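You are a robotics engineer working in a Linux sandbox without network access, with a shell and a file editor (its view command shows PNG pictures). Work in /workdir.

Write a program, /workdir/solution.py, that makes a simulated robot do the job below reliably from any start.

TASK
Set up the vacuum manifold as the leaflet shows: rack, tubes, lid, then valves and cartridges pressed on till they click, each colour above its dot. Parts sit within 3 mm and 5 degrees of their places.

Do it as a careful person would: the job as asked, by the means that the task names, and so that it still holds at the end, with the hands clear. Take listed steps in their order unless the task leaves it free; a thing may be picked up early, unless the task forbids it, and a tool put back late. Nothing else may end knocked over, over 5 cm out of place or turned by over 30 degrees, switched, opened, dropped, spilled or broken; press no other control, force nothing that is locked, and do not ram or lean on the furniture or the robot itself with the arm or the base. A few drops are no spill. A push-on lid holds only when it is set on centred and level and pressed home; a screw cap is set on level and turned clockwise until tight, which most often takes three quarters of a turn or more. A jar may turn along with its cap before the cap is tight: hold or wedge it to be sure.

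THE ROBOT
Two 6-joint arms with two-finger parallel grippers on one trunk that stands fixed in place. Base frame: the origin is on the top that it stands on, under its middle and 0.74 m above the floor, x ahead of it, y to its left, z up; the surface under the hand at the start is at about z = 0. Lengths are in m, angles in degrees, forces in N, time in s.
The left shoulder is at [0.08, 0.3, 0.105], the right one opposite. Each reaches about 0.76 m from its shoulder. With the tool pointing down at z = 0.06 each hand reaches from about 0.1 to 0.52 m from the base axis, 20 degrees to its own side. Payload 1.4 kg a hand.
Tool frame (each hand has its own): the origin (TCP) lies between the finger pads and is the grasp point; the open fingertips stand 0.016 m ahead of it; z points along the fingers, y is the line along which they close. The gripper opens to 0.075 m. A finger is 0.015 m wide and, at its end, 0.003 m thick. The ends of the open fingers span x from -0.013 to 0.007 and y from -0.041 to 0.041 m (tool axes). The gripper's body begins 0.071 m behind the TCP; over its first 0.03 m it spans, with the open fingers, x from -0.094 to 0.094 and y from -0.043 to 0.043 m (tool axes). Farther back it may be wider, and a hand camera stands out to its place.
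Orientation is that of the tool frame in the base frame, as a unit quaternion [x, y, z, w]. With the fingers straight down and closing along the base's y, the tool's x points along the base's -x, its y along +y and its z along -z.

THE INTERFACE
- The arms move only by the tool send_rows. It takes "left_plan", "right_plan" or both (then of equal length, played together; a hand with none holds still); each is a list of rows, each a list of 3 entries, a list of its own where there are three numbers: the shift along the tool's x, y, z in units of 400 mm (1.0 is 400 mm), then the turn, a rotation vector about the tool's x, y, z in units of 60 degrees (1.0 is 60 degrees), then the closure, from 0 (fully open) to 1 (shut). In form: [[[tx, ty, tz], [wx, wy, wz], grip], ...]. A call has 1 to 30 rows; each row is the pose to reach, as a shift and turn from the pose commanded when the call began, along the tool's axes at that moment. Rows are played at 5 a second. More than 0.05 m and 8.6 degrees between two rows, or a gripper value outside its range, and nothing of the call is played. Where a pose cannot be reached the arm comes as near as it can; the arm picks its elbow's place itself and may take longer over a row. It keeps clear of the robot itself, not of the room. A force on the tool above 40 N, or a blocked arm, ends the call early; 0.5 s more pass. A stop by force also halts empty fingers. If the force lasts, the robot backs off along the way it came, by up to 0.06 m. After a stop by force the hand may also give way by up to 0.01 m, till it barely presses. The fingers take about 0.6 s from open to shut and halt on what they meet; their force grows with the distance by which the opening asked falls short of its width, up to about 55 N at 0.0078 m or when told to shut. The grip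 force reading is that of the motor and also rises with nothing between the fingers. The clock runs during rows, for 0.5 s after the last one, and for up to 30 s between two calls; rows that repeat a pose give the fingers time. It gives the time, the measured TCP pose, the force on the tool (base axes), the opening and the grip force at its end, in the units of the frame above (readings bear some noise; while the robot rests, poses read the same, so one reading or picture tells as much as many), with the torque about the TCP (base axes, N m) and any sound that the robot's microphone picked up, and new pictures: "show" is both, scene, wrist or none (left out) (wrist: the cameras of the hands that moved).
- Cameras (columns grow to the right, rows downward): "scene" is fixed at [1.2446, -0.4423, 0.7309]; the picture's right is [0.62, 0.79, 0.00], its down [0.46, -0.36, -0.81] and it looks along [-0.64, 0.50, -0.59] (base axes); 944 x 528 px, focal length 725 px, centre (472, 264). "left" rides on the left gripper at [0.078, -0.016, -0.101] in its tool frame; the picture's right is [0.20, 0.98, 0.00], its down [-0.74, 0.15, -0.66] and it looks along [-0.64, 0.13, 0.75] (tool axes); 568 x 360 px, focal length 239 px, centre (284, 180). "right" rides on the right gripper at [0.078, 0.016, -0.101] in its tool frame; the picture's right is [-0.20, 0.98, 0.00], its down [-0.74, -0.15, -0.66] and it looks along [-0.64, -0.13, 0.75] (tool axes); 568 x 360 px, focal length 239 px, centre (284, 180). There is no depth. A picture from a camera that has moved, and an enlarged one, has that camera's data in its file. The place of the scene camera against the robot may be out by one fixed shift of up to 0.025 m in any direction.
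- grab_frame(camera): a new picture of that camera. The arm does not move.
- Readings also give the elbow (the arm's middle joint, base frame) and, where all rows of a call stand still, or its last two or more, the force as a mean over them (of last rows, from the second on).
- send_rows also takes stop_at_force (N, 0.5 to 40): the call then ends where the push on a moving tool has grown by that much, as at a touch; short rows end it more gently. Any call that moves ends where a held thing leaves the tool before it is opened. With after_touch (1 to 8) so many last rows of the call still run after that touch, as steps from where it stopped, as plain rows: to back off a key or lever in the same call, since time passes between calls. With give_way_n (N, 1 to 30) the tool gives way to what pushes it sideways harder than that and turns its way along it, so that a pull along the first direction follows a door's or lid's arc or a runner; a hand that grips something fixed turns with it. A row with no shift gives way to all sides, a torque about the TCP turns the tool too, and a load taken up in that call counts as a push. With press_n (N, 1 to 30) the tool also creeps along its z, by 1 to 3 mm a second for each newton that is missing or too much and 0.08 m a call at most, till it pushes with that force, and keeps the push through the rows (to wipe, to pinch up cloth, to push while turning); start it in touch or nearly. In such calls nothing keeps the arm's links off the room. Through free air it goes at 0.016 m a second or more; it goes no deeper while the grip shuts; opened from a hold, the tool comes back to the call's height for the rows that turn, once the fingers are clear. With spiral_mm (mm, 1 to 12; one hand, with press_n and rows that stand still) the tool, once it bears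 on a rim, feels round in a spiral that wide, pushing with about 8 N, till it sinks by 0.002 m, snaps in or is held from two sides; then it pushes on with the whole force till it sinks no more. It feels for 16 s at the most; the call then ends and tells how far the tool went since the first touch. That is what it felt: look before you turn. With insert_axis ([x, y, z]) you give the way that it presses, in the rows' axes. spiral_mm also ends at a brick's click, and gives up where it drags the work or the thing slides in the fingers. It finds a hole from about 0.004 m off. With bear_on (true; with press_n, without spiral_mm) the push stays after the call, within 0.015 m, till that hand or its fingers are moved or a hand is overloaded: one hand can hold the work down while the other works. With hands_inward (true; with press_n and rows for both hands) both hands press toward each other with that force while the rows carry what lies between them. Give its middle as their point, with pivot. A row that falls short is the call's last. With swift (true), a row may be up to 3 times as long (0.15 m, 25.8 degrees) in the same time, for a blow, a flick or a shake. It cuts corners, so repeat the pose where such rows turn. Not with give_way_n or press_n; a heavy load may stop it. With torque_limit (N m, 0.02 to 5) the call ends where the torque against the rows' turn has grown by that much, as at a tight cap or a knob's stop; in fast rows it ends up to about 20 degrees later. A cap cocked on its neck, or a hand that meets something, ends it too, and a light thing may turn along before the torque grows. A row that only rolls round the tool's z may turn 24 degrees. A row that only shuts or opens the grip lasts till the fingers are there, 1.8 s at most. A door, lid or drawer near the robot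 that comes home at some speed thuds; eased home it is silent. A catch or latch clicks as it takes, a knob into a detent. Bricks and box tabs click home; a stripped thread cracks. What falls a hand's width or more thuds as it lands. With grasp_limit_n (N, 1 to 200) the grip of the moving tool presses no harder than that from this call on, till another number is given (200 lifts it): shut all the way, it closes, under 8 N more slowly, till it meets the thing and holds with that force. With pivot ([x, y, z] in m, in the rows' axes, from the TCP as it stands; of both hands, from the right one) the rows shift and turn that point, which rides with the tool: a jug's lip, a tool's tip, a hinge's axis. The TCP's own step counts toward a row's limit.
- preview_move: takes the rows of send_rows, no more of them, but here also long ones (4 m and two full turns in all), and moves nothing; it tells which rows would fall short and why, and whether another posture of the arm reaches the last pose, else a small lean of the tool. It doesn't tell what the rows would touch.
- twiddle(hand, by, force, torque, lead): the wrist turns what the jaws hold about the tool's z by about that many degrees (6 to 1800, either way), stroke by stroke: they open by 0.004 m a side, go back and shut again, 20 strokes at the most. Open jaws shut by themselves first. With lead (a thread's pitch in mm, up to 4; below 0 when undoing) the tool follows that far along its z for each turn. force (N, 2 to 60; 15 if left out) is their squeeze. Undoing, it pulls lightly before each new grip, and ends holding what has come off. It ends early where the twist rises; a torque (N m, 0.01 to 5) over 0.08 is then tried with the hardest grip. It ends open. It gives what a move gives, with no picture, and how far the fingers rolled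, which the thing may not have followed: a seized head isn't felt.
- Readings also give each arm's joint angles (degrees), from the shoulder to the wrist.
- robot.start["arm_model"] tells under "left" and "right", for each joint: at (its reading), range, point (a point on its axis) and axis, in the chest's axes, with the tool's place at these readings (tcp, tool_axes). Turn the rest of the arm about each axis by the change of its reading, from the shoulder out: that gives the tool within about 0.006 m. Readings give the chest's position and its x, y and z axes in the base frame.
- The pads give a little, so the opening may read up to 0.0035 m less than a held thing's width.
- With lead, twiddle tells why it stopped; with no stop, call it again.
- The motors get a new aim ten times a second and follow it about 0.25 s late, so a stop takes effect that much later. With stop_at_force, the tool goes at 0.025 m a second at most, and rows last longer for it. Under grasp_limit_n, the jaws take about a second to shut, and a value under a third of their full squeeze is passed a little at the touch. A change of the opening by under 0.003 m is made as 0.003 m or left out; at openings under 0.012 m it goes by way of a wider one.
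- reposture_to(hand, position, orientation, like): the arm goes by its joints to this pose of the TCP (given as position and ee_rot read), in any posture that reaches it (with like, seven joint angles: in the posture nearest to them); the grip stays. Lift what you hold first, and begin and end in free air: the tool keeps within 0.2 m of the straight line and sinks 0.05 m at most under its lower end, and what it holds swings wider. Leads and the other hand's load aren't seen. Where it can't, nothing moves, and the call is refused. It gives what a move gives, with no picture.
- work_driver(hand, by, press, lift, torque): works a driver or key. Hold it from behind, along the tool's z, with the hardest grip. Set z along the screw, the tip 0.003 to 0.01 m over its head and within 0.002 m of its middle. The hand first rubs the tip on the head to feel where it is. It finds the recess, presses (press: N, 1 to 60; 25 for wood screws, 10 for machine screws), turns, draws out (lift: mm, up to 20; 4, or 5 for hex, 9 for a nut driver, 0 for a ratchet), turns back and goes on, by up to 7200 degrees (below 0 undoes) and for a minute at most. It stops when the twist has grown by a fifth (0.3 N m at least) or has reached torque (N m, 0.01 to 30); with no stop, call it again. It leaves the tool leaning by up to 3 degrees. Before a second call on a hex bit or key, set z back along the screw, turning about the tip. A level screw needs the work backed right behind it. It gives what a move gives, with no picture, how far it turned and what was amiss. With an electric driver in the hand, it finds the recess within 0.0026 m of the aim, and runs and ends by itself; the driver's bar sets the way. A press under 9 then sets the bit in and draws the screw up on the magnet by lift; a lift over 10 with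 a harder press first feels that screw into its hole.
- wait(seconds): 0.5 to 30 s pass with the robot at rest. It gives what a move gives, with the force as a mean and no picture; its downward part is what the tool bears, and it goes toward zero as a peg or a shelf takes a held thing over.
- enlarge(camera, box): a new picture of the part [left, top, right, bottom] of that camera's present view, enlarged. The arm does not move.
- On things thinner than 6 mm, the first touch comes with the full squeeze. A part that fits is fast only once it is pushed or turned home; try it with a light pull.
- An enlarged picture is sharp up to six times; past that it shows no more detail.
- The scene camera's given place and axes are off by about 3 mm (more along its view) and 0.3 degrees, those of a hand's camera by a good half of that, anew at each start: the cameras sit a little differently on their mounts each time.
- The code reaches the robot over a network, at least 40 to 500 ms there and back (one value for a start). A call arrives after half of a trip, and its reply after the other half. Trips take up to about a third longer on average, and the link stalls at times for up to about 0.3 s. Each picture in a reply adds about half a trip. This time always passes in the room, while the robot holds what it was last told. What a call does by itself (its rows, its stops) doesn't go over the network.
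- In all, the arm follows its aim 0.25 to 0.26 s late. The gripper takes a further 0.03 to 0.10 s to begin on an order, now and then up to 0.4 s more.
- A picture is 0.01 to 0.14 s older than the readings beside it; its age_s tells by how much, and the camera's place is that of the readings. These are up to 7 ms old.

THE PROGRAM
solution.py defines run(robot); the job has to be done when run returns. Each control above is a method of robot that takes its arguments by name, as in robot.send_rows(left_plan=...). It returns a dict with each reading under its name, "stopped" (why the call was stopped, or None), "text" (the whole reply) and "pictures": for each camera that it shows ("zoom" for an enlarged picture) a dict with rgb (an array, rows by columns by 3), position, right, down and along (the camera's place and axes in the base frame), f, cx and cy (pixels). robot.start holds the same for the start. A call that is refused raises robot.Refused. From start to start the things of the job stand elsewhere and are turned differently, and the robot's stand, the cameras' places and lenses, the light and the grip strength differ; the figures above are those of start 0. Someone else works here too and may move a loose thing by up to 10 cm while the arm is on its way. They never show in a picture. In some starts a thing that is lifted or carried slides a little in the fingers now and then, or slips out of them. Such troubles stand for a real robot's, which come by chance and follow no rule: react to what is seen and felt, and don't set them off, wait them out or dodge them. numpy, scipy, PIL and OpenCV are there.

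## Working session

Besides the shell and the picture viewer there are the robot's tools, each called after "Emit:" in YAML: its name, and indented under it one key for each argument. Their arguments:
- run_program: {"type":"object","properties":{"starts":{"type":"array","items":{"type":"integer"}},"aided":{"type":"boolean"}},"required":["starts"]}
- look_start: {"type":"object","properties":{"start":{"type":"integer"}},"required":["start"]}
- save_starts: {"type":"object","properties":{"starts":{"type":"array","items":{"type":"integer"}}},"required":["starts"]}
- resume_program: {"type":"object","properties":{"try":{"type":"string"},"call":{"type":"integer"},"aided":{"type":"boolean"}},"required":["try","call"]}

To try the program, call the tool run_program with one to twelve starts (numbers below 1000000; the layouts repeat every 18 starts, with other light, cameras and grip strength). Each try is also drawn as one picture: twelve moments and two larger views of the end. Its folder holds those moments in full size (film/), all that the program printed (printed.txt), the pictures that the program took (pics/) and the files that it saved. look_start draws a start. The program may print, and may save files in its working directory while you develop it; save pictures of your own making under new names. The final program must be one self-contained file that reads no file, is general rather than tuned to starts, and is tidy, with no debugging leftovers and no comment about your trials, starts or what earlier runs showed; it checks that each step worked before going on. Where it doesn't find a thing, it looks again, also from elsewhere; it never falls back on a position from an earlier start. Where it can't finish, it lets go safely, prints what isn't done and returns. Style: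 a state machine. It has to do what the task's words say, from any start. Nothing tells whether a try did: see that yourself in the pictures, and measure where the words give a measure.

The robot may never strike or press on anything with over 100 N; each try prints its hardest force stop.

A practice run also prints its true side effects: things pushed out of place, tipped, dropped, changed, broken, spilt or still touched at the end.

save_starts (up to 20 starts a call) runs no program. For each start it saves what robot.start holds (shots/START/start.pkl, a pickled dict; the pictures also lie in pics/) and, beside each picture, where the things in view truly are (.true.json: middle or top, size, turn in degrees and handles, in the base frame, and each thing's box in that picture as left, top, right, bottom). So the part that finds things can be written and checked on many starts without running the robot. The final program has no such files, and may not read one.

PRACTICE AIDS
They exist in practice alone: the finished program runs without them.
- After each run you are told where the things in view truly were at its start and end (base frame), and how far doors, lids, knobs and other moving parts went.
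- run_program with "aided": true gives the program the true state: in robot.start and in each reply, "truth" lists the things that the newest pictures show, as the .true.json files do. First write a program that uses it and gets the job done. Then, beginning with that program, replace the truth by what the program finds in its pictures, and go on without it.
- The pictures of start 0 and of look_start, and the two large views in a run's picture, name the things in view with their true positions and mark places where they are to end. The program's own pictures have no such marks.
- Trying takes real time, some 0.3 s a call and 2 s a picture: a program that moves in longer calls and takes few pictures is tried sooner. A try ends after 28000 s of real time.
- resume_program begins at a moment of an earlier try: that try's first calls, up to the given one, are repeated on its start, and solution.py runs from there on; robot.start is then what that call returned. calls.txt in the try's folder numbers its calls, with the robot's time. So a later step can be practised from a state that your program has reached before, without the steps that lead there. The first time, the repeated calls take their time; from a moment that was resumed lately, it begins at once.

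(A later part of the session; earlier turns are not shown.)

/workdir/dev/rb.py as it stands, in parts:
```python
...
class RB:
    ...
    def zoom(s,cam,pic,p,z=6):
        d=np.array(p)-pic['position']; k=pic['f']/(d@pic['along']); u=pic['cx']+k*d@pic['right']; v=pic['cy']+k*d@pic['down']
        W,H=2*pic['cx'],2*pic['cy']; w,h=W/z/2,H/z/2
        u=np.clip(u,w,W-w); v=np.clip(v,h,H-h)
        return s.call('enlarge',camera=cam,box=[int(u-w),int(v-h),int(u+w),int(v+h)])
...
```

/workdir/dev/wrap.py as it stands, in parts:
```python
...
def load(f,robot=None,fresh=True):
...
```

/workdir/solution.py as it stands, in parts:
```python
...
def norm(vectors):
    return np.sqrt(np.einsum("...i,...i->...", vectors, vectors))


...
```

```bash
cd /workdir/tmp && cmp ../solution.py solution_033.py; cat > off3.py <<'E'
import numpy as np,sys
np.set_printoptions(precision=1,suppress=True)
for line in sys.stdin:
    k,s=line.strip().split(':')
    p=s.split('|'); T,R,L=[np.array(x.split(),float) for x in p[:3]]; tu,va,ca=[np.array([y.split() for y in x.split(';')],float) for x in p[3:]]
    u=lambda A:np.array([np.cos(np.radians(A[2])),np.sin(np.radians(A[2]))]); C=T[:2]-23*u(T); X=(np.arange(4)-1.5)[:,None]*44
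    n=lambda a:np.linalg.norm(a,axis=-1)
    print(k,'rack %.1f lid %.1f'%(n(R[:2]-C),n(L[:2]-C)),'turn',abs(R[2]-T[2]),abs(L[2]-T[2]),'tubes/tank',n(tu-C-X*u(T)),'tubes/rack',n(tu-R[:2]-X*u(R)),'valves %.1f carts %.1f'%(n(va-C-X*u(T)).max(),n(ca-C-X*u(T)).max()))
E
python3 off3.py <<'E'
1082:662 -51 3|639 -52 4|640 -53 3|573 -56;nan nan;nan nan;nan nan|574 -57;618 -54;662 -52;706 -49|574 -57;618 -54;662 -52;706 -49
1071:628 17 2|606 16 1|604 17 2|540 15;585 15;628 17;673 17|538 15;582 16;626 17;670 18|539 15;583 16;627 17;670 18
1068:629 9 3|606 7 3|607 8 3|540 4;585 6;629 8;672 10|541 5;585 7;629 9;673 12|541 4;585 7;629 9;673 12
1069:470 0 0|447 1 0|448 1 0|382 1;426 1;469 1;513 1|382 1;426 1;470 1;514 1|382 1;426 1;470 1;514 1
1070:613 -28 110|621 -49 111|621 -51 110|644 -111;629 -70;614 -28;597 12|644 -113;629 -72;614 -30;598 11|644 -113;629 -72;614 -30;598 11
1072:570 0 0|546 0 0|548 0 0|480 1;524 -1;568 -1;613 0|482 -1;526 0;570 0;614 0|482 -1;526 0;570 0;614 0
1073:605 -32 -100|608 -9 -99|610 -10 -99|618 56;612 12;604 -31;597 -75|620 55;613 12;606 -32;599 -75|620 55;613 12;606 -31;599 -75
1074:590 -49 175|612 -52 175|614 -51 174|677 -59;634 -55;591 -50;547 -46|679 -57;636 -53;592 -49;548 -44|679 -57;635 -53;592 -49;548 -44
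1076:632 -30 -8|608 -27 -8|608 -27 -8|544 -17;587 -24;630 -30;674 -37|543 -17;586 -24;630 -30;673 -36|543 -17;587 -24;630 -30;673 -36
1077:629 2 6|605 1 5|607 -1 6|540 -5;583 -1;626 3;670 6|541 -7;585 -3;628 2;672 6|541 -7;585 -3;628 2;672 6
1078:590 7 -6|566 9 -6|567 11 -6|500 16;545 12;589 7;632 3|501 17;545 13;589 9;633 4|502 17;545 13;589 8;633 4
1079:613 44 4|591 42 3|589 43 4|525 38;570 40;614 43;657 46|523 39;567 42;611 45;655 47|523 38;568 41;611 45;655 47
E
python3 - <<'E'
import glob,json,cv2,numpy as np
num=lambda f:int(f.split('/')[-1].split('_')[0])
def scene(s):
    d=f'/workdir/runs/033_start{s}/pics/'; p0=np.array(json.load(open(d+'000_scene.json'))['position'])
    return [f for f in sorted(glob.glob(d+'*zoom.png'),key=num) if np.linalg.norm(json.load(open(f[:-3]+'json'))['position']-p0)<.01]
def tile(f,s): return cv2.putText(cv2.resize(cv2.imread(f),(360,202)),f'{s} {num(f)}',(4,20),0,.6,(255,255,255),2)
ims=[tile(f,1082) for f in scene(1082) if num(f)>225][:9]+[tile(scene(1082)[-1],1082)]
R=[int(l.split()[0]) for l in open('/workdir/runs/033_start1069/calls.txt') if 'reposture' in l][2:]; print(R)
fs=scene(1069)
for r in R[:2]:
    k=sum(num(f)<r for f in fs); ims+=[tile(f,1069) for f in fs[k-1:k+4]]
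cv2.imwrite('m.png',np.vstack([np.hstack(ims[k:k+5]) for k in range(0,len(ims),5)]))
E
```

```text
1082 rack 0.2 lid 1.3 turn 1.0 0.0 tubes/tank [0.4 nan nan nan] tubes/rack [0.6 nan nan nan] valves 1.6 carts 1.6
1071 rack 1.0 lid 1.3 turn 1.0 0.0 tubes/tank [1.5 2.  1.  2.5] tubes/rack [0.2 1.2 0.6 1. ] valves 1.5 carts 1.1
1068 rack 0.8 lid 1.0 turn 0.0 0.0 tubes/tank [0.4 1.1 1.4 1.3] tubes/rack [0.5 1.  1.  0.5] valves 1.3 carts 1.3
1069 rack 1.0 lid 1.4 turn 0.0 0.0 tubes/tank [1.4 1.4 1.  1. ] tubes/rack [1. 1. 0. 0.] valves 1.4 carts 1.4
1070 rack 0.6 lid 1.4 turn 1.0 0.0 tubes/tank [0.8 0.7 1.1 1.4] tubes/rack [0.8 0.5 1.  0.7] valves 1.8 carts 1.8
1072 rack 1.0 lid 1.0 turn 0.0 0.0 tubes/tank [1.4 1.4 1.4 0. ] tubes/rack [1. 1. 1. 1.] valves 1.4 carts 1.4
1073 rack 1.1 lid 1.2 turn 1.0 1.0 tubes/tank [2.5 0.9 1.2 0.8] tubes/rack [0.4 0.9 0.6 1.1] valves 1.6 carts 1.6
1074 rack 1.4 lid 1.1 turn 0.0 1.0 tubes/tank [2.8 2.2 0.9 0.8] tubes/rack [1.5 1.1 0.9 0.8] valves 1.5 carts 1.5
1076 rack 1.2 lid 1.2 turn 0.0 0.0 tubes/tank [0.6 0.5 1.  1.2] tubes/rack [1.6 0.8 0.2 1. ] valves 1.6 carts 1.6
1077 rack 1.8 lid 1.1 turn 1.0 0.0 tubes/tank [2.4 2.1 2.3 1.8] tubes/rack [0.8 0.1 0.9 1.1] valves 0.8 carts 0.8
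1078 rack 1.2 lid 1.6 turn 0.0 0.0 tubes/tank [1.5 0.4 0.1 0.9] tubes/rack [0.4 1.1 1.2 1. ] valves 1.9 carts 1.5
1079 rack 1.0 lid 1.2 turn 1.0 0.0 tubes/tank [0.8 2.1 2.2 1.5] tubes/rack [0.6 1.3 1.  0.6] valves 1.7 carts 1.5
[231, 250]
```

View /workdir/tmp/m.png

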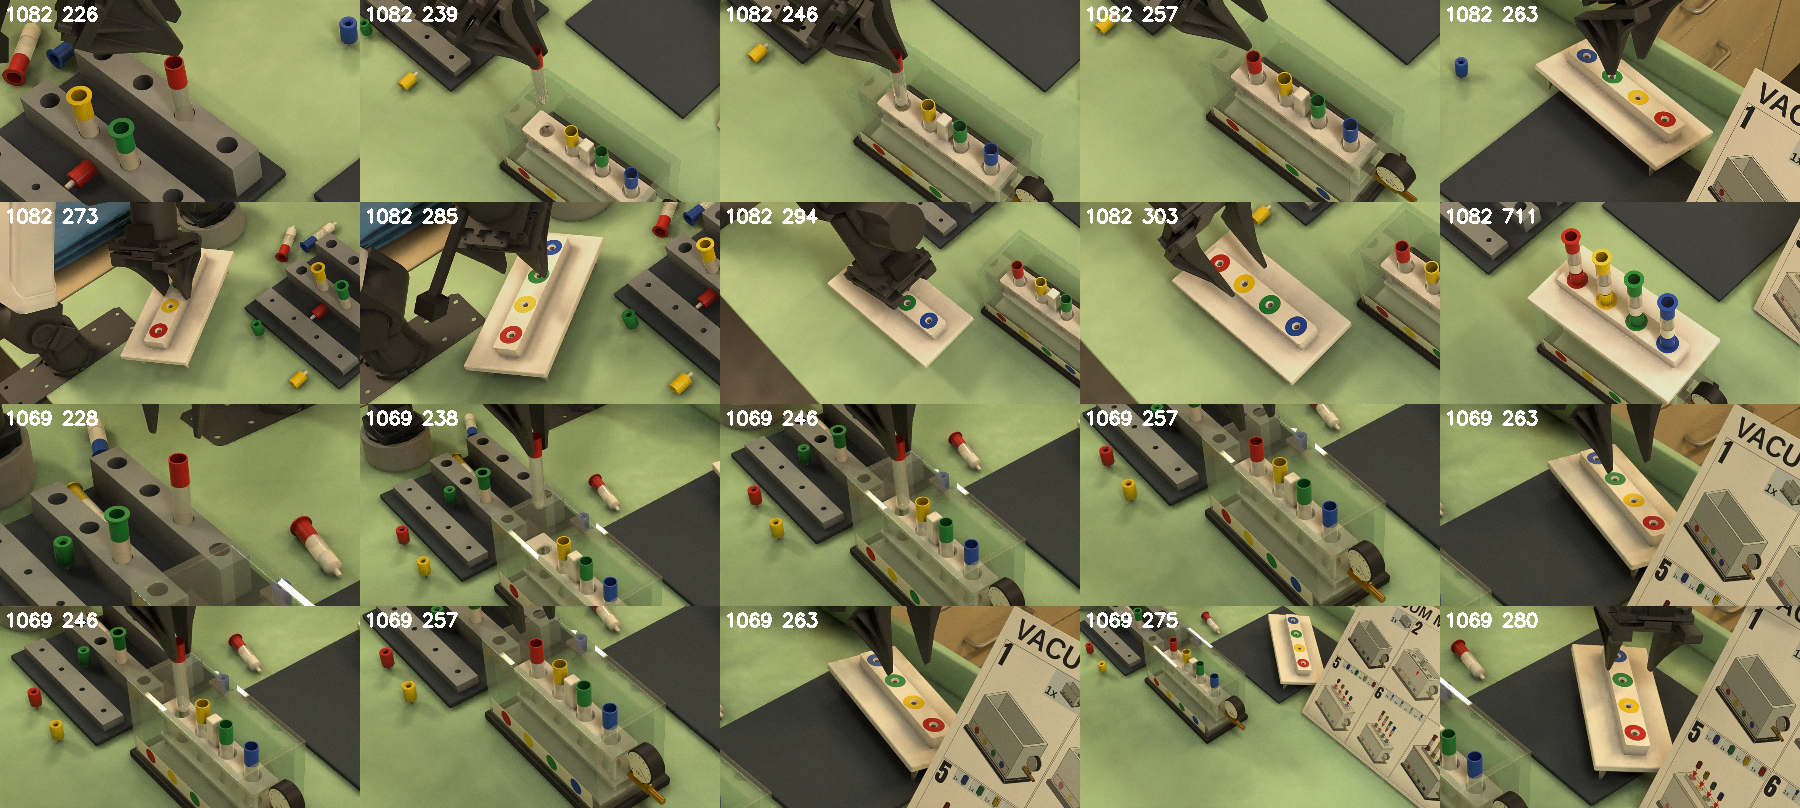

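Emit:
run_program:
  starts: [1080,1081,1083,1084,1085,1093]

```text
start 1080: the program ran to its end; ended at 1504 s after 677 calls; force stops 0; side effects: none; picture: runs/034_start1080/film.png
truly, at the start (base frame, m): manifold tank middle [0.572, 0.038, 0.062], turned 178.0 degrees; collection rack middle [0.55, 0.172, 0.057], turned 0.0 degrees; manifold lid middle [0.55, 0.295, 0.035], turned 0.0 degrees; red collection tube middle [0.315, 0.079, 0.058], turned 0.0 degrees; yellow collection tube middle [0.211, 0.079, 0.058], turned 0.0 degrees; green collection tube middle [0.367, 0.079, 0.058], turned 0.0 degrees; blue collection tube middle [0.263, 0.079, 0.058], turned 0.0 degrees; red flow valve middle [0.254, -0.07, 0.023], turned 129.0 degrees; red extraction cartridge middle [0.121, 0.032, 0.009], turned -137.0 degrees; yellow flow valve middle [0.419, -0.091, 0.015], turned -178.0 degrees; yellow extraction cartridge middle [0.263, 0.017, 0.045], turned 0.0 degrees; green flow valve middle [0.27, -0.014, 0.016], turned -1.0 degrees; green extraction cartridge middle [0.315, 0.017, 0.045], turned 0.0 degrees; blue flow valve middle [0.492, -0.055, 0.015], turned 156.0 degrees; blue extraction cartridge middle [0.259, 0.165, 0.009], turned -76.0 degrees; lid board middle [0.55, 0.24, 0.004], turned 0.0 degrees
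truly, at the end (base frame, m): manifold tank middle [0.572, 0.038, 0.062], turned 178.0 degrees; collection rack middle [0.596, 0.037, 0.061], turned -2.0 degrees; manifold lid middle [0.596, 0.038, 0.125], turned 178.0 degrees; red collection tube middle [0.662, 0.034, 0.067], turned -21.0 degrees; yellow collection tube middle [0.618, 0.035, 0.067], turned 5.0 degrees; green collection tube middle [0.573, 0.038, 0.067], turned 40.0 degrees; blue collection tube middle [0.529, 0.04, 0.067], turned 53.0 degrees; red flow valve middle [0.662, 0.036, 0.158], turned 151.0 degrees; red extraction cartridge middle [0.662, 0.036, 0.201], turned 128.0 degrees; yellow flow valve middle [0.618, 0.037, 0.158], turned 163.0 degrees; yellow extraction cartridge middle [0.618, 0.037, 0.201], turned -40.0 degrees; green flow valve middle [0.574, 0.039, 0.157], turned -136.0 degrees; green extraction cartridge middle [0.574, 0.039, 0.201], turned -165.0 degrees; blue flow valve middle [0.53, 0.04, 0.157], turned 80.0 degrees; blue extraction cartridge middle [0.53, 0.04, 0.201], turned 68.0 degrees
truly, parts that move: cuvette drawer slides from 0 (shut) to 368 (open) mm: 0 at the start, 0 to 0 on the way, 0 at the end
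The manifold is set up.

start 1081: the program ran to its end; ended at 1287 s after 525 calls; force stops 0; side effects: none; picture: runs/034_start1081/film.png
truly, at the start (base frame, m): manifold tank middle [0.59, 0.001, 0.062], turned -6.0 degrees; collection rack middle [0.515, 0.132, 0.057], turned 178.0 degrees; manifold lid middle [0.548, 0.361, 0.031], turned -1.0 degrees; red collection tube middle [0.316, 0.082, 0.058], turned 0.0 degrees; yellow collection tube middle [0.212, 0.082, 0.058], turned 0.0 degrees; green collection tube middle [0.368, 0.082, 0.058], turned 0.0 degrees; blue collection tube middle [0.264, 0.082, 0.058], turned 0.0 degrees; red flow valve middle [0.264, -0.042, 0.027], turned 0.0 degrees; red extraction cartridge middle [0.347, -0.117, 0.009], turned -55.0 degrees; yellow flow valve middle [0.396, -0.119, 0.008], turned 136.0 degrees; yellow extraction cartridge middle [0.264, 0.02, 0.045], turned 0.0 degrees; green flow valve middle [0.243, -0.098, 0.015], turned -78.0 degrees; green extraction cartridge middle [0.316, 0.02, 0.045], turned 0.0 degrees; blue flow valve middle [0.151, 0.143, 0.015], turned -114.0 degrees; blue extraction cartridge middle [0.257, 0.223, 0.009], turned -68.0 degrees; lid board middle [0.55, 0.24, 0.004], turned 0.0 degrees
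truly, at the end (base frame, m): manifold tank middle [0.59, 0.001, 0.062], turned -6.0 degrees; collection rack middle [0.567, 0.003, 0.061], turned 174.0 degrees; manifold lid middle [0.568, 0.002, 0.125], turned -6.0 degrees; red collection tube middle [0.501, 0.011, 0.067], turned 33.0 degrees; yellow collection tube middle [0.546, 0.006, 0.067], turned 38.0 degrees; green collection tube middle [0.589, 0.001, 0.067], turned 18.0 degrees; blue collection tube middle [0.633, -0.004, 0.067], turned -20.0 degrees; red flow valve middle [0.502, 0.009, 0.157], turned -9.0 degrees; red extraction cartridge middle [0.503, 0.009, 0.201], turned 133.0 degrees; yellow flow valve middle [0.546, 0.005, 0.157], turned -67.0 degrees; yellow extraction cartridge middle [0.546, 0.005, 0.201], turned 90.0 degrees; green flow valve middle [0.59, 0.0, 0.158], turned -58.0 degrees; green extraction cartridge middle [0.59, 0.0, 0.201], turned -85.0 degrees; blue flow valve middle [0.634, -0.005, 0.158], turned -163.0 degrees; blue extraction cartridge middle [0.634, -0.005, 0.201], turned 62.0 degrees
The manifold is set up.

start 1083: the program ran to its end; ended at 1254 s after 540 calls; force stops 1, the hardest at 40 N; side effects: none; picture: runs/034_start1083/film.png
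truly, at the start (base frame, m): manifold tank middle [0.637, 0.049, 0.062], turned -2.0 degrees; collection rack middle [0.55, 0.172, 0.057], turned 0.0 degrees; manifold lid middle [0.44, 0.329, 0.031], turned 153.0 degrees; red collection tube middle [0.316, 0.082, 0.058], turned 0.0 degrees; yellow collection tube middle [0.212, 0.082, 0.058], turned 0.0 degrees; green collection tube middle [0.368, 0.082, 0.058], turned 0.0 degrees; blue collection tube middle [0.264, 0.082, 0.058], turned 0.0 degrees; red flow valve middle [0.295, -0.088, 0.015], turned 177.0 degrees; red extraction cartridge middle [0.131, 0.139, 0.009], turned -21.0 degrees; yellow flow valve middle [0.346, -0.01, 0.016], turned 174.0 degrees; yellow extraction cartridge middle [0.264, 0.02, 0.045], turned 0.0 degrees; green flow valve middle [0.212, -0.042, 0.027], turned 0.0 degrees; green extraction cartridge middle [0.316, 0.02, 0.045], turned 0.0 degrees; blue flow valve middle [0.153, 0.081, 0.008], turned -89.0 degrees; blue extraction cartridge middle [0.231, -0.124, 0.009], turned -2.0 degrees; lid board middle [0.55, 0.24, 0.004], turned 0.0 degrees
truly, at the end (base frame, m): manifold tank middle [0.637, 0.049, 0.062], turned -2.0 degrees; collection rack middle [0.615, 0.05, 0.061], turned -2.0 degrees; manifold lid middle [0.613, 0.051, 0.125], turned -2.0 degrees; red collection tube middle [0.548, 0.052, 0.067], turned 30.0 degrees; yellow collection tube middle [0.594, 0.051, 0.067], turned 57.0 degrees; green collection tube middle [0.638, 0.05, 0.067], turned 29.0 degrees; blue collection tube middle [0.681, 0.049, 0.067], turned 39.0 degrees; red flow valve middle [0.548, 0.053, 0.158], turned 167.0 degrees; red extraction cartridge middle [0.131, 0.139, 0.009], turned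 -21.0 degrees; yellow flow valve middle [0.59, 0.113, 0.008], turned -92.0 degrees; yellow extraction cartridge middle [0.264, 0.02, 0.045], turned 0.0 degrees; green flow valve middle [0.635, 0.05, 0.158], turned 40.0 degrees; green extraction cartridge middle [0.316, 0.02, 0.045], turned 0.0 degrees; blue flow valve middle [0.679, 0.048, 0.158], turned 65.0 degrees; blue extraction cartridge middle [0.231, -0.124, 0.009], turned -2.0 degrees; spectrophotometer wavelength dial middle [0.226, 0.745, 0.215], turned to -0.0 degrees (shut 0.0, open 150.0)
truly, parts that move: spectrophotometer wavelength dial turns from 0 (shut) to 150 (open) degrees: -0 at the start, -0 to -0 on the way, -0 at the end; cuvette drawer slides from 0 (shut) to 368 (open) mm: 0 at the start, 0 to 0 on the way, 0 at the end
Setback: the left arm stopped in row 16 (left hand): the arm was blocked; the commanded pose is now the measured one
Setback: the left arm stopped in row 5 (left hand): the force on the tool passed its limit at 40 N (the readings are from after the stop); the commanded pose is now the measured one
Setback: the yellow valve doesn't sit in its place
The yellow valve can't be found.
Not in place: yellow valve, blue cartridge, green cartridge, yellow cartridge, red cartridge

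start 1084: the program ran to its end; ended at 1291 s after 568 calls; force stops 0; side effects: none; picture: runs/034_start1084/film.png
truly, at the start (base frame, m): manifold tank middle [0.605, 0.026, 0.062], turned 11.0 degrees; collection rack middle [0.55, 0.172, 0.057], turned 0.0 degrees; manifold lid middle [0.22, 0.289, 0.027], turned -67.0 degrees; red collection tube middle [0.316, 0.082, 0.058], turned 0.0 degrees; yellow collection tube middle [0.212, 0.082, 0.058], turned 0.0 degrees; green collection tube middle [0.368, 0.082, 0.058], turned 0.0 degrees; blue collection tube middle [0.264, 0.082, 0.058], turned 0.0 degrees; red flow valve middle [0.27, -0.067, 0.023], turned 104.0 degrees; red extraction cartridge middle [0.455, 0.085, 0.009], turned -13.0 degrees; yellow flow valve middle [0.351, -0.009, 0.023], turned -126.0 degrees; yellow extraction cartridge middle [0.235, -0.011, 0.021], turned 91.0 degrees; green flow valve middle [0.306, -0.085, 0.015], turned -51.0 degrees; green extraction cartridge middle [0.249, 0.051, 0.017], turned 86.0 degrees; blue flow valve middle [0.159, 0.043, 0.015], turned 37.0 degrees; blue extraction cartridge middle [0.375, -0.128, 0.009], turned -33.0 degrees; lid board middle [0.55, 0.24, 0.004], turned 0.0 degrees
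truly, at the end (base frame, m): manifold tank middle [0.605, 0.026, 0.062], turned 11.0 degrees; collection rack middle [0.583, 0.022, 0.061], turned 12.0 degrees; manifold lid middle [0.582, 0.021, 0.125], turned 11.0 degrees; red collection tube middle [0.52, 0.009, 0.067], turned -40.0 degrees; yellow collection tube middle [0.563, 0.018, 0.067], turned -60.0 degrees; green collection tube middle [0.605, 0.027, 0.067], turned 0.0 degrees; blue collection tube middle [0.648, 0.036, 0.067], turned -20.0 degrees; red flow valve middle [0.517, 0.008, 0.157], turned 124.0 degrees; red extraction cartridge middle [0.518, 0.008, 0.201], turned 41.0 degrees; yellow flow valve middle [0.56, 0.017, 0.158], turned 173.0 degrees; yellow extraction cartridge middle [0.56, 0.016, 0.201], turned -136.0 degrees; green flow valve middle [0.604, 0.025, 0.157], turned -60.0 degrees; green extraction cartridge middle [0.604, 0.025, 0.201], turned 153.0 degrees; blue flow valve middle [0.647, 0.034, 0.158], turned 48.0 degrees; blue extraction cartridge middle [0.647, 0.034, 0.201], turned 34.0 degrees; spectrophotometer wavelength dial middle [0.226, 0.745, 0.215], turned to -0.0 degrees (shut 0.0, open 150.0)
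truly, parts that move: spectrophotometer wavelength dial turns from 0 (shut) to 150 (open) degrees: -0 at the start, -0 to -0 on the way, -0 at the end
The manifold is set up.

start 1085: the program ran to its end; ended at 1272 s after 587 calls; force stops 0; side effects: none; picture: runs/034_start1085/film.png
truly, at the start (base frame, m): manifold tank middle [0.62, -0.028, 0.062], turned 35.0 degrees; collection rack middle [0.55, 0.172, 0.057], turned 0.0 degrees; manifold lid middle [0.535, 0.338, 0.035], turned 16.0 degrees; red collection tube middle [0.305, 0.093, 0.058], turned 0.0 degrees; yellow collection tube middle [0.201, 0.093, 0.058], turned 0.0 degrees; green collection tube middle [0.357, 0.093, 0.058], turned 0.0 degrees; blue collection tube middle [0.253, 0.093, 0.058], turned 0.0 degrees; red flow valve middle [0.264, -0.111, 0.008], turned -21.0 degrees; red extraction cartridge middle [0.141, -0.037, 0.009], turned -140.0 degrees; yellow flow valve middle [0.421, -0.054, 0.015], turned 67.0 degrees; yellow extraction cartridge middle [0.253, 0.031, 0.045], turned 0.0 degrees; green flow valve middle [0.207, -0.113, 0.015], turned 161.0 degrees; green extraction cartridge middle [0.305, 0.031, 0.045], turned 0.0 degrees; blue flow valve middle [0.163, 0.121, 0.015], turned 25.0 degrees; blue extraction cartridge middle [0.405, 0.176, 0.009], turned 150.0 degrees; lid board middle [0.55, 0.24, 0.004], turned 0.0 degrees
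truly, at the end (base frame, m): manifold tank middle [0.621, -0.028, 0.062], turned 35.0 degrees; collection rack middle [0.601, -0.041, 0.061], turned 35.0 degrees; manifold lid middle [0.602, -0.042, 0.125], turned 35.0 degrees; red collection tube middle [0.547, -0.079, 0.067], turned -30.0 degrees; yellow collection tube middle [0.584, -0.053, 0.067], turned -40.0 degrees; green collection tube middle [0.62, -0.029, 0.067], turned -20.0 degrees; blue collection tube middle [0.655, -0.003, 0.067], turned -50.0 degrees; red flow valve middle [0.547, -0.079, 0.158], turned -81.0 degrees; red extraction cartridge middle [0.547, -0.08, 0.201], turned -2.0 degrees; yellow extraction cartridge middle [0.584, -0.054, 0.201], turned 50.0 degrees; green extraction cartridge middle [0.62, -0.029, 0.201], turned -155.0 degrees; blue extraction cartridge middle [0.656, -0.004, 0.201], turned -109.0 degrees; spectrophotometer wavelength dial middle [0.226, 0.745, 0.215], turned to -0.0 degrees (shut 0.0, open 150.0)
truly, parts that move: spectrophotometer wavelength dial turns from 0 (shut) to 150 (open) degrees: -0 at the start, -0 to -0 on the way, -0 at the end
The manifold is set up.

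start 1093: the program ran to its end; ended at 1372 s after 625 calls; force stops 0; side effects: none; picture: runs/034_start1093/film.png
truly, at the start (base frame, m): manifold tank middle [0.584, 0.002, 0.062], turned 2.0 degrees; collection rack middle [0.543, 0.153, 0.057], turned -162.0 degrees; manifold lid middle [0.385, 0.338, 0.031], turned 175.0 degrees; red collection tube middle [0.316, 0.082, 0.058], turned 0.0 degrees; yellow collection tube middle [0.212, 0.082, 0.058], turned 0.0 degrees; green collection tube middle [0.368, 0.082, 0.058], turned 0.0 degrees; blue collection tube middle [0.264, 0.082, 0.058], turned 0.0 degrees; red flow valve middle [0.261, -0.073, 0.023], turned -3.0 degrees; red extraction cartridge middle [0.116, 0.055, 0.009], turned 166.0 degrees; yellow flow valve middle [0.433, -0.029, 0.008], turned 106.0 degrees; yellow extraction cartridge middle [0.264, 0.02, 0.045], turned 0.0 degrees; green flow valve middle [0.219, -0.013, 0.023], turned 43.0 degrees; green extraction cartridge middle [0.316, 0.02, 0.045], turned 0.0 degrees; blue flow valve middle [0.359, 0.224, 0.015], turned -48.0 degrees; blue extraction cartridge middle [0.158, -0.122, 0.009], turned 151.0 degrees; lid board middle [0.536, 0.259, 0.004], turned 3.0 degrees
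truly, at the end (base frame, m): manifold tank middle [0.584, 0.002, 0.062], turned 2.0 degrees; collection rack middle [0.56, 0.001, 0.061], turned -179.0 degrees; manifold lid middle [0.56, 0.001, 0.125], turned 2.0 degrees; red collection tube middle [0.494, -0.001, 0.067], turned -46.0 degrees; yellow collection tube middle [0.537, 0.0, 0.067], turned -69.0 degrees; green collection tube middle [0.581, 0.001, 0.067], turned -60.0 degrees; blue collection tube middle [0.626, 0.003, 0.067], turned -21.0 degrees; red flow valve middle [0.494, -0.001, 0.158], turned 7.0 degrees; red extraction cartridge middle [0.494, -0.002, 0.201], turned 121.0 degrees; yellow flow valve middle [0.538, 0.0, 0.157], turned 73.0 degrees; yellow extraction cartridge middle [0.538, 0.0, 0.201], turned -18.0 degrees; green flow valve middle [0.582, 0.001, 0.158], turned -17.0 degrees; green extraction cartridge middle [0.582, 0.001, 0.201], turned -108.0 degrees; blue flow valve middle [0.626, 0.003, 0.158], turned -59.0 degrees; blue extraction cartridge middle [0.626, 0.003, 0.201], turned 142.0 degrees; spectrophotometer wavelength dial middle [0.226, 0.745, 0.215], turned to -0.0 degrees (shut 0.0, open 150.0)
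truly, parts that move: spectrophotometer wavelength dial turns from 0 (shut) to 150 (open) degrees: -0 at the start, -0 to -0 on the way, -0 at the end
The manifold is set up.
```

```bash
cd /workdir/tmp; python3 off3.py <<'E'
1080:572 38 178|596 37 178|596 38 178|662 34;618 35;573 38;529 40|662 36;618 37;574 39;530 40|662 36;618 37;574 39;530 40
1081:590 1 -6|567 3 -6|568 2 -6|501 11;546 6;589 1;633 -4|502 9;546 5;590 0;634 -5|503 9;546 5;590 0;634 -5
1084:605 26 11|583 22 12|582 21 11|520 9;563 18;605 27;648 36|517 8;560 17;604 25;647 34|518 8;560 16;604 25;647 34
1085:621 -28 35|601 -41 35|602 -42 35|547 -79;584 -53;620 -29;655 -3|547 -79;nan nan;nan nan;nan nan|547 -80;584 -54;620 -29;656 -4
1093:584 2 2|560 1 1|560 1 2|494 -1;537 0;581 1;626 3|494 -1;538 0;582 1;626 3|494 -2;538 0;582 1;626 3
E
python3 - <<'E'
import glob,json,cv2,numpy as np
d='/workdir/runs/034_start1083/'; num=lambda f:int(f.split('/')[-1].split('_')[0])
L=[l.split() for l in open(d+'calls.txt')]; R=[int(l[0]) for l in L if l[3]=='reposture_to'][2:]
prev=0; out=[]
for l in L:
    t=float(l[1])
    if R[0]-22<int(l[0])<R[-1]+25: out.append(f"{l[0]}:{l[3][0]}{t-prev:.1f}")
    prev=t
print(' '.join(out))
fs=[f for f in sorted(glob.glob(d+'pics/*.png'),key=num) if num(f)]; C=[int(l[0]) for l in L if l[3] in('grab_frame','enlarge')]
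k=sum(c<R[0] for c in C)
ims=[cv2.putText(cv2.resize(cv2.imread(f),(480,270)),f'call {c}',(4,20),0,.7,(255,255,255),2) for f,c in list(zip(fs,C))[k-6:k+6]]
cv2.imwrite('m.png',np.vstack([np.hstack(ims[k:k+3]) for k in range(0,12,3)]))
E
cat ../src/75_eyes.py
```

```text
1080 rack 1.0 lid 1.3 turn 0.0 0.0 tubes/tank [1.4 1.8 0.  0.5] tubes/rack [0.7 1.2 1.  1.3] valves 1.5 carts 1.5
1081 rack 0.4 lid 1.7 turn 0.0 0.0 tubes/tank [0.9 0.8 0.1 0.6] tubes/rack [1.2 1.1 0.3 0.4] valves 1.9 carts 2.0
1084 rack 0.7 lid 0.7 turn 1.0 0.0 tubes/tank [2.4 2.3 1.5 2. ] tubes/rack [1.7 1.6 0.6 0.5] valves 1.2 carts 1.6
1085 rack 1.2 lid 0.8 turn 0.0 0.0 tubes/tank [1.1 0.8 0.5 1.3] tubes/rack [0.2 1.2 1.2 0.2] valves nan carts 1.5
1093 rack 1.0 lid 1.0 turn 1.0 0.0 tubes/tank [1.1 2.1 2.2 1.1] tubes/rack [0.8 1.2 1.1 0.8] valves 1.4 carts 1.4
34:g0.3 35:e0.3 36:s8.5 37:s5.5 38:s5.4 39:s5.3 40:g0.2 41:g0.3 42:g0.3 43:e0.3 44:e0.4 45:s13.7 46:s6.0 47:g0.2 48:e0.3 49:s3.3 50:s2.6 51:s1.7 52:s1.3 53:s2.7 54:s11.4 55:r0.9 56:s1.7 57:s5.0 58:g0.2 59:e0.3 60:s2.8 61:s0.9 62:s1.3 63:s2.5 64:s1.4 65:s2.4 66:g0.2 67:e0.3 68:s3.2 69:s1.7 70:s2.5 71:s1.3 72:s3.0 73:s5.6 74:s5.5 75:g0.2 76:e0.3 77:e0.3 78:s3.6 79:s1.7 80:g0.2 81:e0.3 82:e0.3 83:s2.4 84:s1.7 85:s1.7 86:s1.7 87:s5.0 88:g0.1 89:e0.4 90:e0.3 91:s2.3 92:s0.9 93:s1.4 94:s2.5 95:g0.2 96:e0.3 97:e0.3 98:s5.3 99:s6.0 100:g0.2 101:e0.3 102:s4.0 103:s2.5 104:s2.0 105:s2.7 106:s5.4 107:s4.9 108:s4.3 109:g0.1 110:e0.4 111:e0.3 112:s3.7 113:s1.8 114:s1.7 115:s1.7 116:g0.2 117:e0.3 118:e0.3 119:s2.5 120:s2.1 121:s1.7 122:s1.8 123:s0.9 124:s1.3 125:s2.5 126:g0.2 127:e0.3 128:e0.3 129:s4.5 130:s4.2 131:s3.8 132:s6.6 133:g0.2 134:e0.4 135:s3.0 136:s2.5 137:s1.9 138:s2.8 139:s4.6 140:s4.5 141:s6.3 142:g0.2 143:e0.3 144:e0.3 145:s3.8 146:s1.8 147:s1.8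 148:g0.2 149:e0.3 150:e0.3 151:s2.4 152:s2.7 153:s1.8 154:s1.7 155:s1.7 156:s0.9 157:s1.3 158:s2.5 159:g0.3 160:e0.3 161:e0.3 162:s5.5 163:s6.2 164:s6.5 165:g0.2 166:e0.3 167:s4.0 168:s2.6 169:s1.7 170:s1.7 171:s2.0 172:s2.7 173:s4.8 174:s4.7 175:s6.7 176:g0.2 177:e0.4 178:e0.3 179:s4.0 180:s1.7 181:s1.7 182:s1.7 183:g0.2 184:e0.3 185:e0.4 186:s2.6 187:s1.9 188:s2.7 189:s1.0 190:s1.3 191:s2.5 192:g0.2 193:e0.3 194:e0.3 195:s10.6 196:g0.2 197:e0.3 198:s4.3 199:s2.5 200:s1.7 201:s2.1 202:s2.8 203:s4.2 204:s4.0 205:s3.2 206:g0.2 207:e0.3 208:e0.4 209:s4.2 210:g0.2 211:e0.3 212:e0.3 213:s2.7 214:s1.7 215:s2.6 216:s1.7 217:s1.7 218:s0.9 219:s1.3 220:s2.6 221:g0.2 222:e0.3 223:e0.3 224:s6.6 225:s4.4 226:g0.2 227:e0.3 228:s4.4 229:s1.8 230:s1.3 231:s2.7 232:s6.9 233:g0.2 234:e0.3 235:s2.8 236:s0.9 237:s1.3 238:s2.5 239:s5.3 240:s4.9 241:g0.2 242:e0.4 243:s3.3 244:s2.5 245:s1.8 246:s1.7 247:s1.3 248:s2.7 249:s6.2 250:s6.9 251:s6.3 252:g0.2 253:e0.3 254:e0.3 255:s2.7 256:s1.7 257:s1.7 258:s1.7 259:g0.3 260:e0.3 261:e0.3 262:s2.5 263:s1.1 264:s1.8 265:s1.7 266:s1.7 267:s0.9 268:s1.3 269:s2.8 270:g0.2 271:e0.3 272:e0.3 273:s6.3 274:s6.2 275:s5.0 276:s4.7 277:g0.2 278:e0.3 279:s3.9 280:s1.7 281:s1.8 282:s1.3 283:s2.7 284:s5.7 285:s5.4 286:s4.4 287:s4.3 288:g0.3 289:e0.3 290:e0.3 291:s2.8 292:s1.7 293:s1.8 294:s1.7 295:s1.7 296:g0.2 297:e0.3 298:e0.3 299:s2.6 300:s1.8 301:s1.7 302:s1.7 303:s1.9 304:s2.9 305:s0.9 306:s1.3 307:s2.6 308:g0.1 309:e0.4 310:e0.3 311:s8.2 312:s4.3 313:s4.6 314:s3.9 315:g0.2 316:e0.3 317:s4.6 318:s1.3 319:s2.7 320:s4.7 321:s4.6 322:s4.3 323:s4.1 324:g0.2 325:e0.3 326:e0.4 327:s2.8 328:s1.7 329:s1.8 330:s1.7 331:s1.7 332:g0.2 333:e0.3 334:e0.4 335:s2.9 336:s1.7 337:s1.7 338:s1.8 339:s1.5 340:s2.9 341:s0.9 342:s1.3 343:s2.6 344:g0.2 345:e0.3 346:e0.3 347:s6.6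 348:s4.4 349:s4.3 350:s6.6 351:g0.2 352:e0.3 353:s5.4 354:s1.7 355:s2.3 356:s1.7 357:s1.8 358:s1.3 359:s2.7 360:s6.8 361:g0.2 362:e0.3 363:s4.7 364:s1.0 365:s1.3 366:s2.5 367:s6.1 368:s5.7 369:s5.6 370:g0.2 371:e0.3 372:s5.1 373:s1.8 374:s1.3 375:s2.7 376:s4.2 377:s3.9 378:s4.3 379:s4.1 380:g0.2 381:e0.3 382:e0.3 383:s5.1 384:s3.3 385:g0.3 386:e0.3 387:e0.3 388:s4.8 389:s1.7 390:s1.7 391:g0.2 392:e0.3 393:e0.3 394:s5.7 395:s1.7 396:s1.7 397:s1.7 398:s1.7 399:s2.9 400:s4.1 401:s1.7 402:r1.0 403:s0.9 404:s1.3 405:s2.5 406:g0.2 407:e0.3 408:e0.4 409:s8.0 410:g0.2 411:e0.3 412:e0.3 413:s8.1 414:s3.9 415:s4.4 416:s4.1 417:s6.6 418:s6.6 419:g0.2 420:g0.3 421:g0.3 422:e0.3 423:e0.3 424:s11.7 425:s5.9 426:s5.8


# ---------------------------------------------------------------------------------------------
# Looking
# ---------------------------------------------------------------------------------------------

def skeleton(world, hand, joints):
    """Points along the middle of an arm and its hand."""
    links = link_poses(hand, joints)
    in_tool = np.array([(0, 0, 0), (-0.044, 0, -0.078), (-0.044, 0, -0.166), world.cameras[hand].local[:3, 3]])
    upper_arm, forearm = carry(links[1], LINKS[1:2] / 2), carry(links[2], np.linspace(0, LINKS[2], 4))
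    return np.concatenate([upper_arm, forearm, carry(links[-1], in_tool)], -2)


def arms_apart(world, hand, joints):
    """Whether postures of an arm keep well away from the other arm as it stands."""
    others = skeleton(world, other(hand), world.arms[other(hand)].joints())
    return norm(skeleton(world, hand, joints)[..., None, :] - others).min((-1, -2)) > 0.17


class Eyes:
    """Takes pictures, and finds places to take them from."""

    def __init__(self, robot, world):
        self.robot, self.world = robot, world
        self.lenses = {camera: Lens(robot.start["pictures"][camera]) for camera in world.cameras}
        self.bench_colours = {camera: [] for camera in world.cameras}

    def view(self, camera, picture):
        """Each camera's colours are balanced on the bench in its first pictures."""
        colours, usual = self.bench_colours[camera], PAINT_RGB[PAINT["bench"]]
        if len(colours) < 3 and (colour := bench_colour(picture["rgb"])) is not None:
            colours.append(colour)
        return View(camera, picture, usual / np.median(colours or [usual], 0))

    def whole(self, camera):
        return self.view(camera, self.robot.grab_frame(camera=camera)["pictures"][camera])

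    def close_up(self, camera, point, span):
        """A view that is about `span` wide around a point."""
        lens = self.lenses[camera]
        lens.pose = self.world.cameras[camera].pose()
        half = lens.size / 2 * np.clip(span * lens.scale(point) / lens.size[0], 1 / 6, 1)
        if half[0] > 0.4 * lens.size[0]:
            return self.whole(camera)
        middle = np.clip(lens.project(point), half, lens.size - half)
        box = [int(edge) for edge in (*(middle - half), *(middle + half))]
        return self.view(camera, self.robot.enlarge(camera=camera, box=box)["pictures"]["zoom"])

    def share_seen(self, camera, points, pose=None):
        """The share of some points that a camera sees, where it is or from a pose."""
        world, lens = self.world, self.lenses[camera]
        shapes = world.shapes(camera) if pose is None else world.still_shapes() + world.arm_shapes(other(camera))
        lens.pose = world.cameras[camera].pose() if pose is None else pose
        eye = lens.pose[:3, 3]
        hits, depth = Hits(shapes, eye, unit(points - eye)), norm(points - eye)
        clear = (hits.depth > depth - 12 * MM) * np.where(hits.veils[PAINT["glass"]] < depth, 0.7, 1)
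        return (clear * lens.inside(lens.project(points), 10)).mean()

    def lookout(self, hand, points):
        """A posture from which a hand's camera shows some points, from a side that the other cameras lack."""
        world, middle, now = self.world, points.mean(0), self.world.arms[hand].joints()

        def across(pose):
            line = unit(middle - pose[..., :3, 3])
            return np.eye(3) - line[..., None] * line[..., None, :]

        known = 0.1 * np.eye(3) + sum(self.share_seen(camera, points) ** 2 * across(world.cameras[camera].pose())
                                      for camera in ("scene", other(hand)))
        drawn = RANDOM.uniform((-70, -45, 30, -40, -75, -110), (35, 45, 150, 82, 75, 110), (12000, 6))
        joints = np.vstack([now, mirrored(hand, drawn)])
        cameras = world.tool_at(hand, joints) @ world.cameras[hand].local
        seen, bones = carry(inverse(cameras), middle), skeleton(world, hand, joints)
        right, down, ahead = seen.T
        good = (np.abs(right) < 0.7 * ahead) & (down > -0.5 * ahead) & (down < -0.3 * ahead)
        good &= (norm(seen) < 0.5) & (norm(seen) > 0.22) & arms_apart(world, hand, joints)
        good &= (bones[..., 2].min(1) > 0.14) & (bones[..., 1].max(1) < 0.45) & (bones[..., 0].max(1) < 0.7)
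        good &= (norm(bones - middle).min(1) > 0.18) & (cameras[:, 2, 3] - middle[2] > 0.3 * norm(seen))
        costs = 0.8 * travel(now, joints) + 3 * norm(seen) + 0.5 * (np.arange(len(joints)) > 0)
        best = min(np.flatnonzero(good)[:60], default=0, key=lambda k: costs[k] + np.trace(
            np.linalg.inv(known + self.share_seen(hand, points, cameras[k]) ** 2 * across(cameras[k]))))
        return joints[best]
```

View /workdir/tmp/m.png

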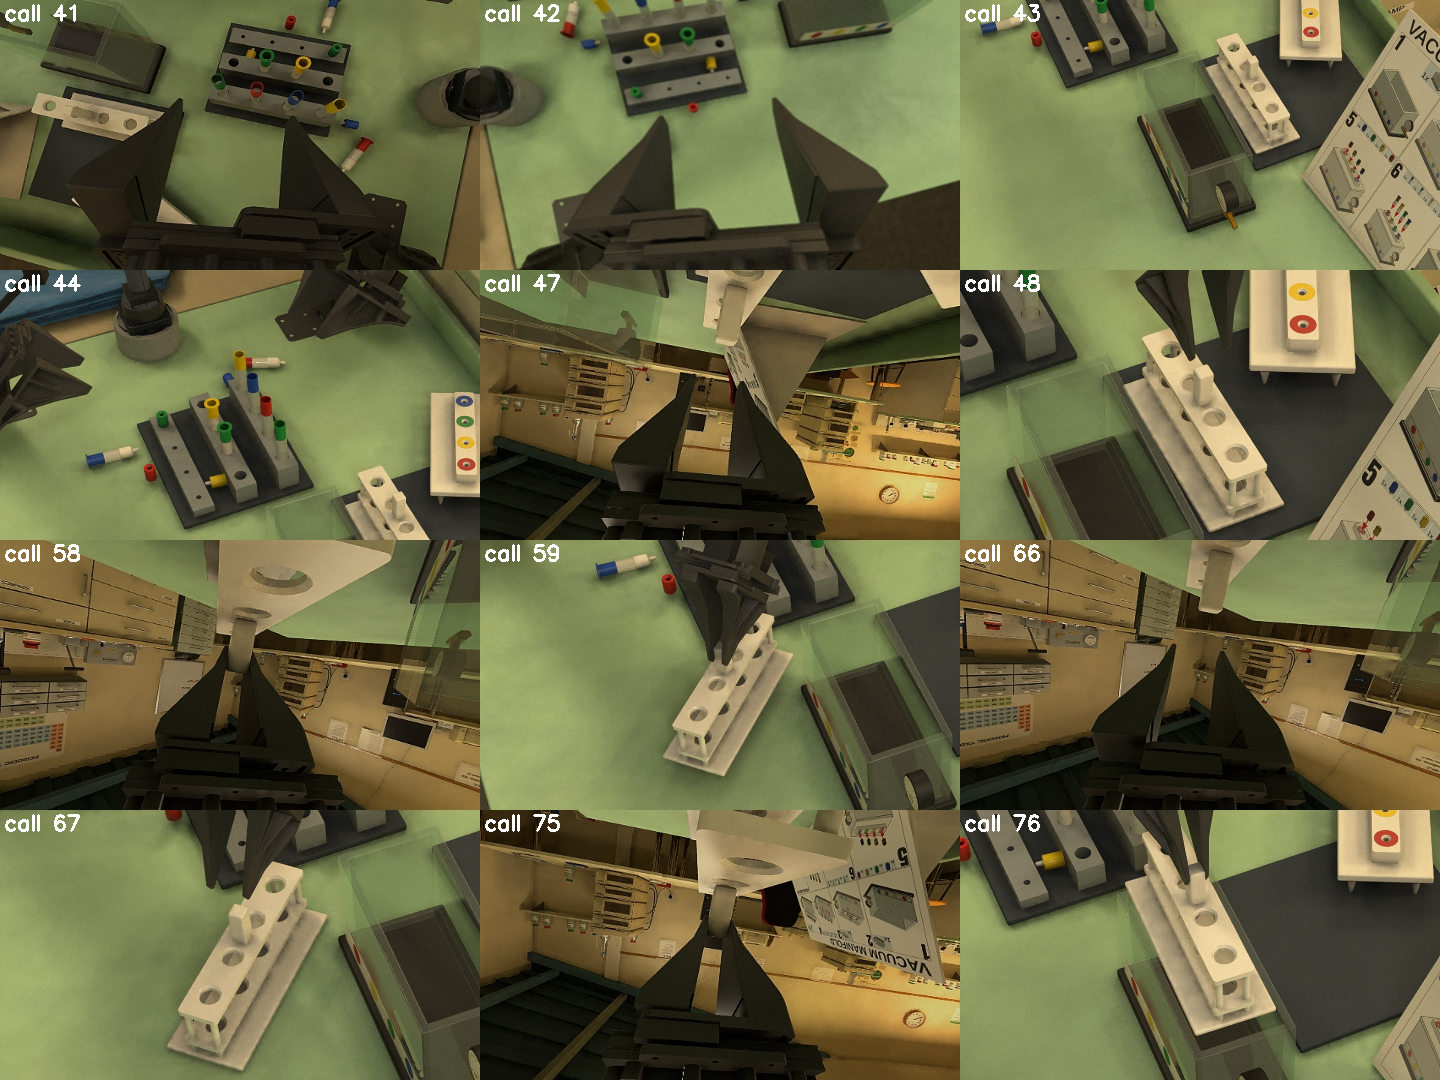

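```bash
cd /workdir; cmp solution.py tmp/solution_033.py && echo same; wc -l solution.py; python3 -m py_compile solution.py && echo ok; grep -nE "open\(|pickle|truth|imwrite|\.save\(|np\.load|debug|TODO" solution.py | head; grep -nE "^(import|from) " solution.py
```

```text
same
2749 solution.py
ok
2399:    def reopen(self, opening):
2529:            self.reopen(stance.opening)
9:import collections
10:import functools
11:import itertools
12:import re
14:import cv2
15:import numpy as np
16:from scipy import ndimage
17:from scipy.sparse.csgraph import dijkstra
18:from scipy.spatial import ConvexHull, cKDTree
19:from scipy.spatial.transform import Rotation
```

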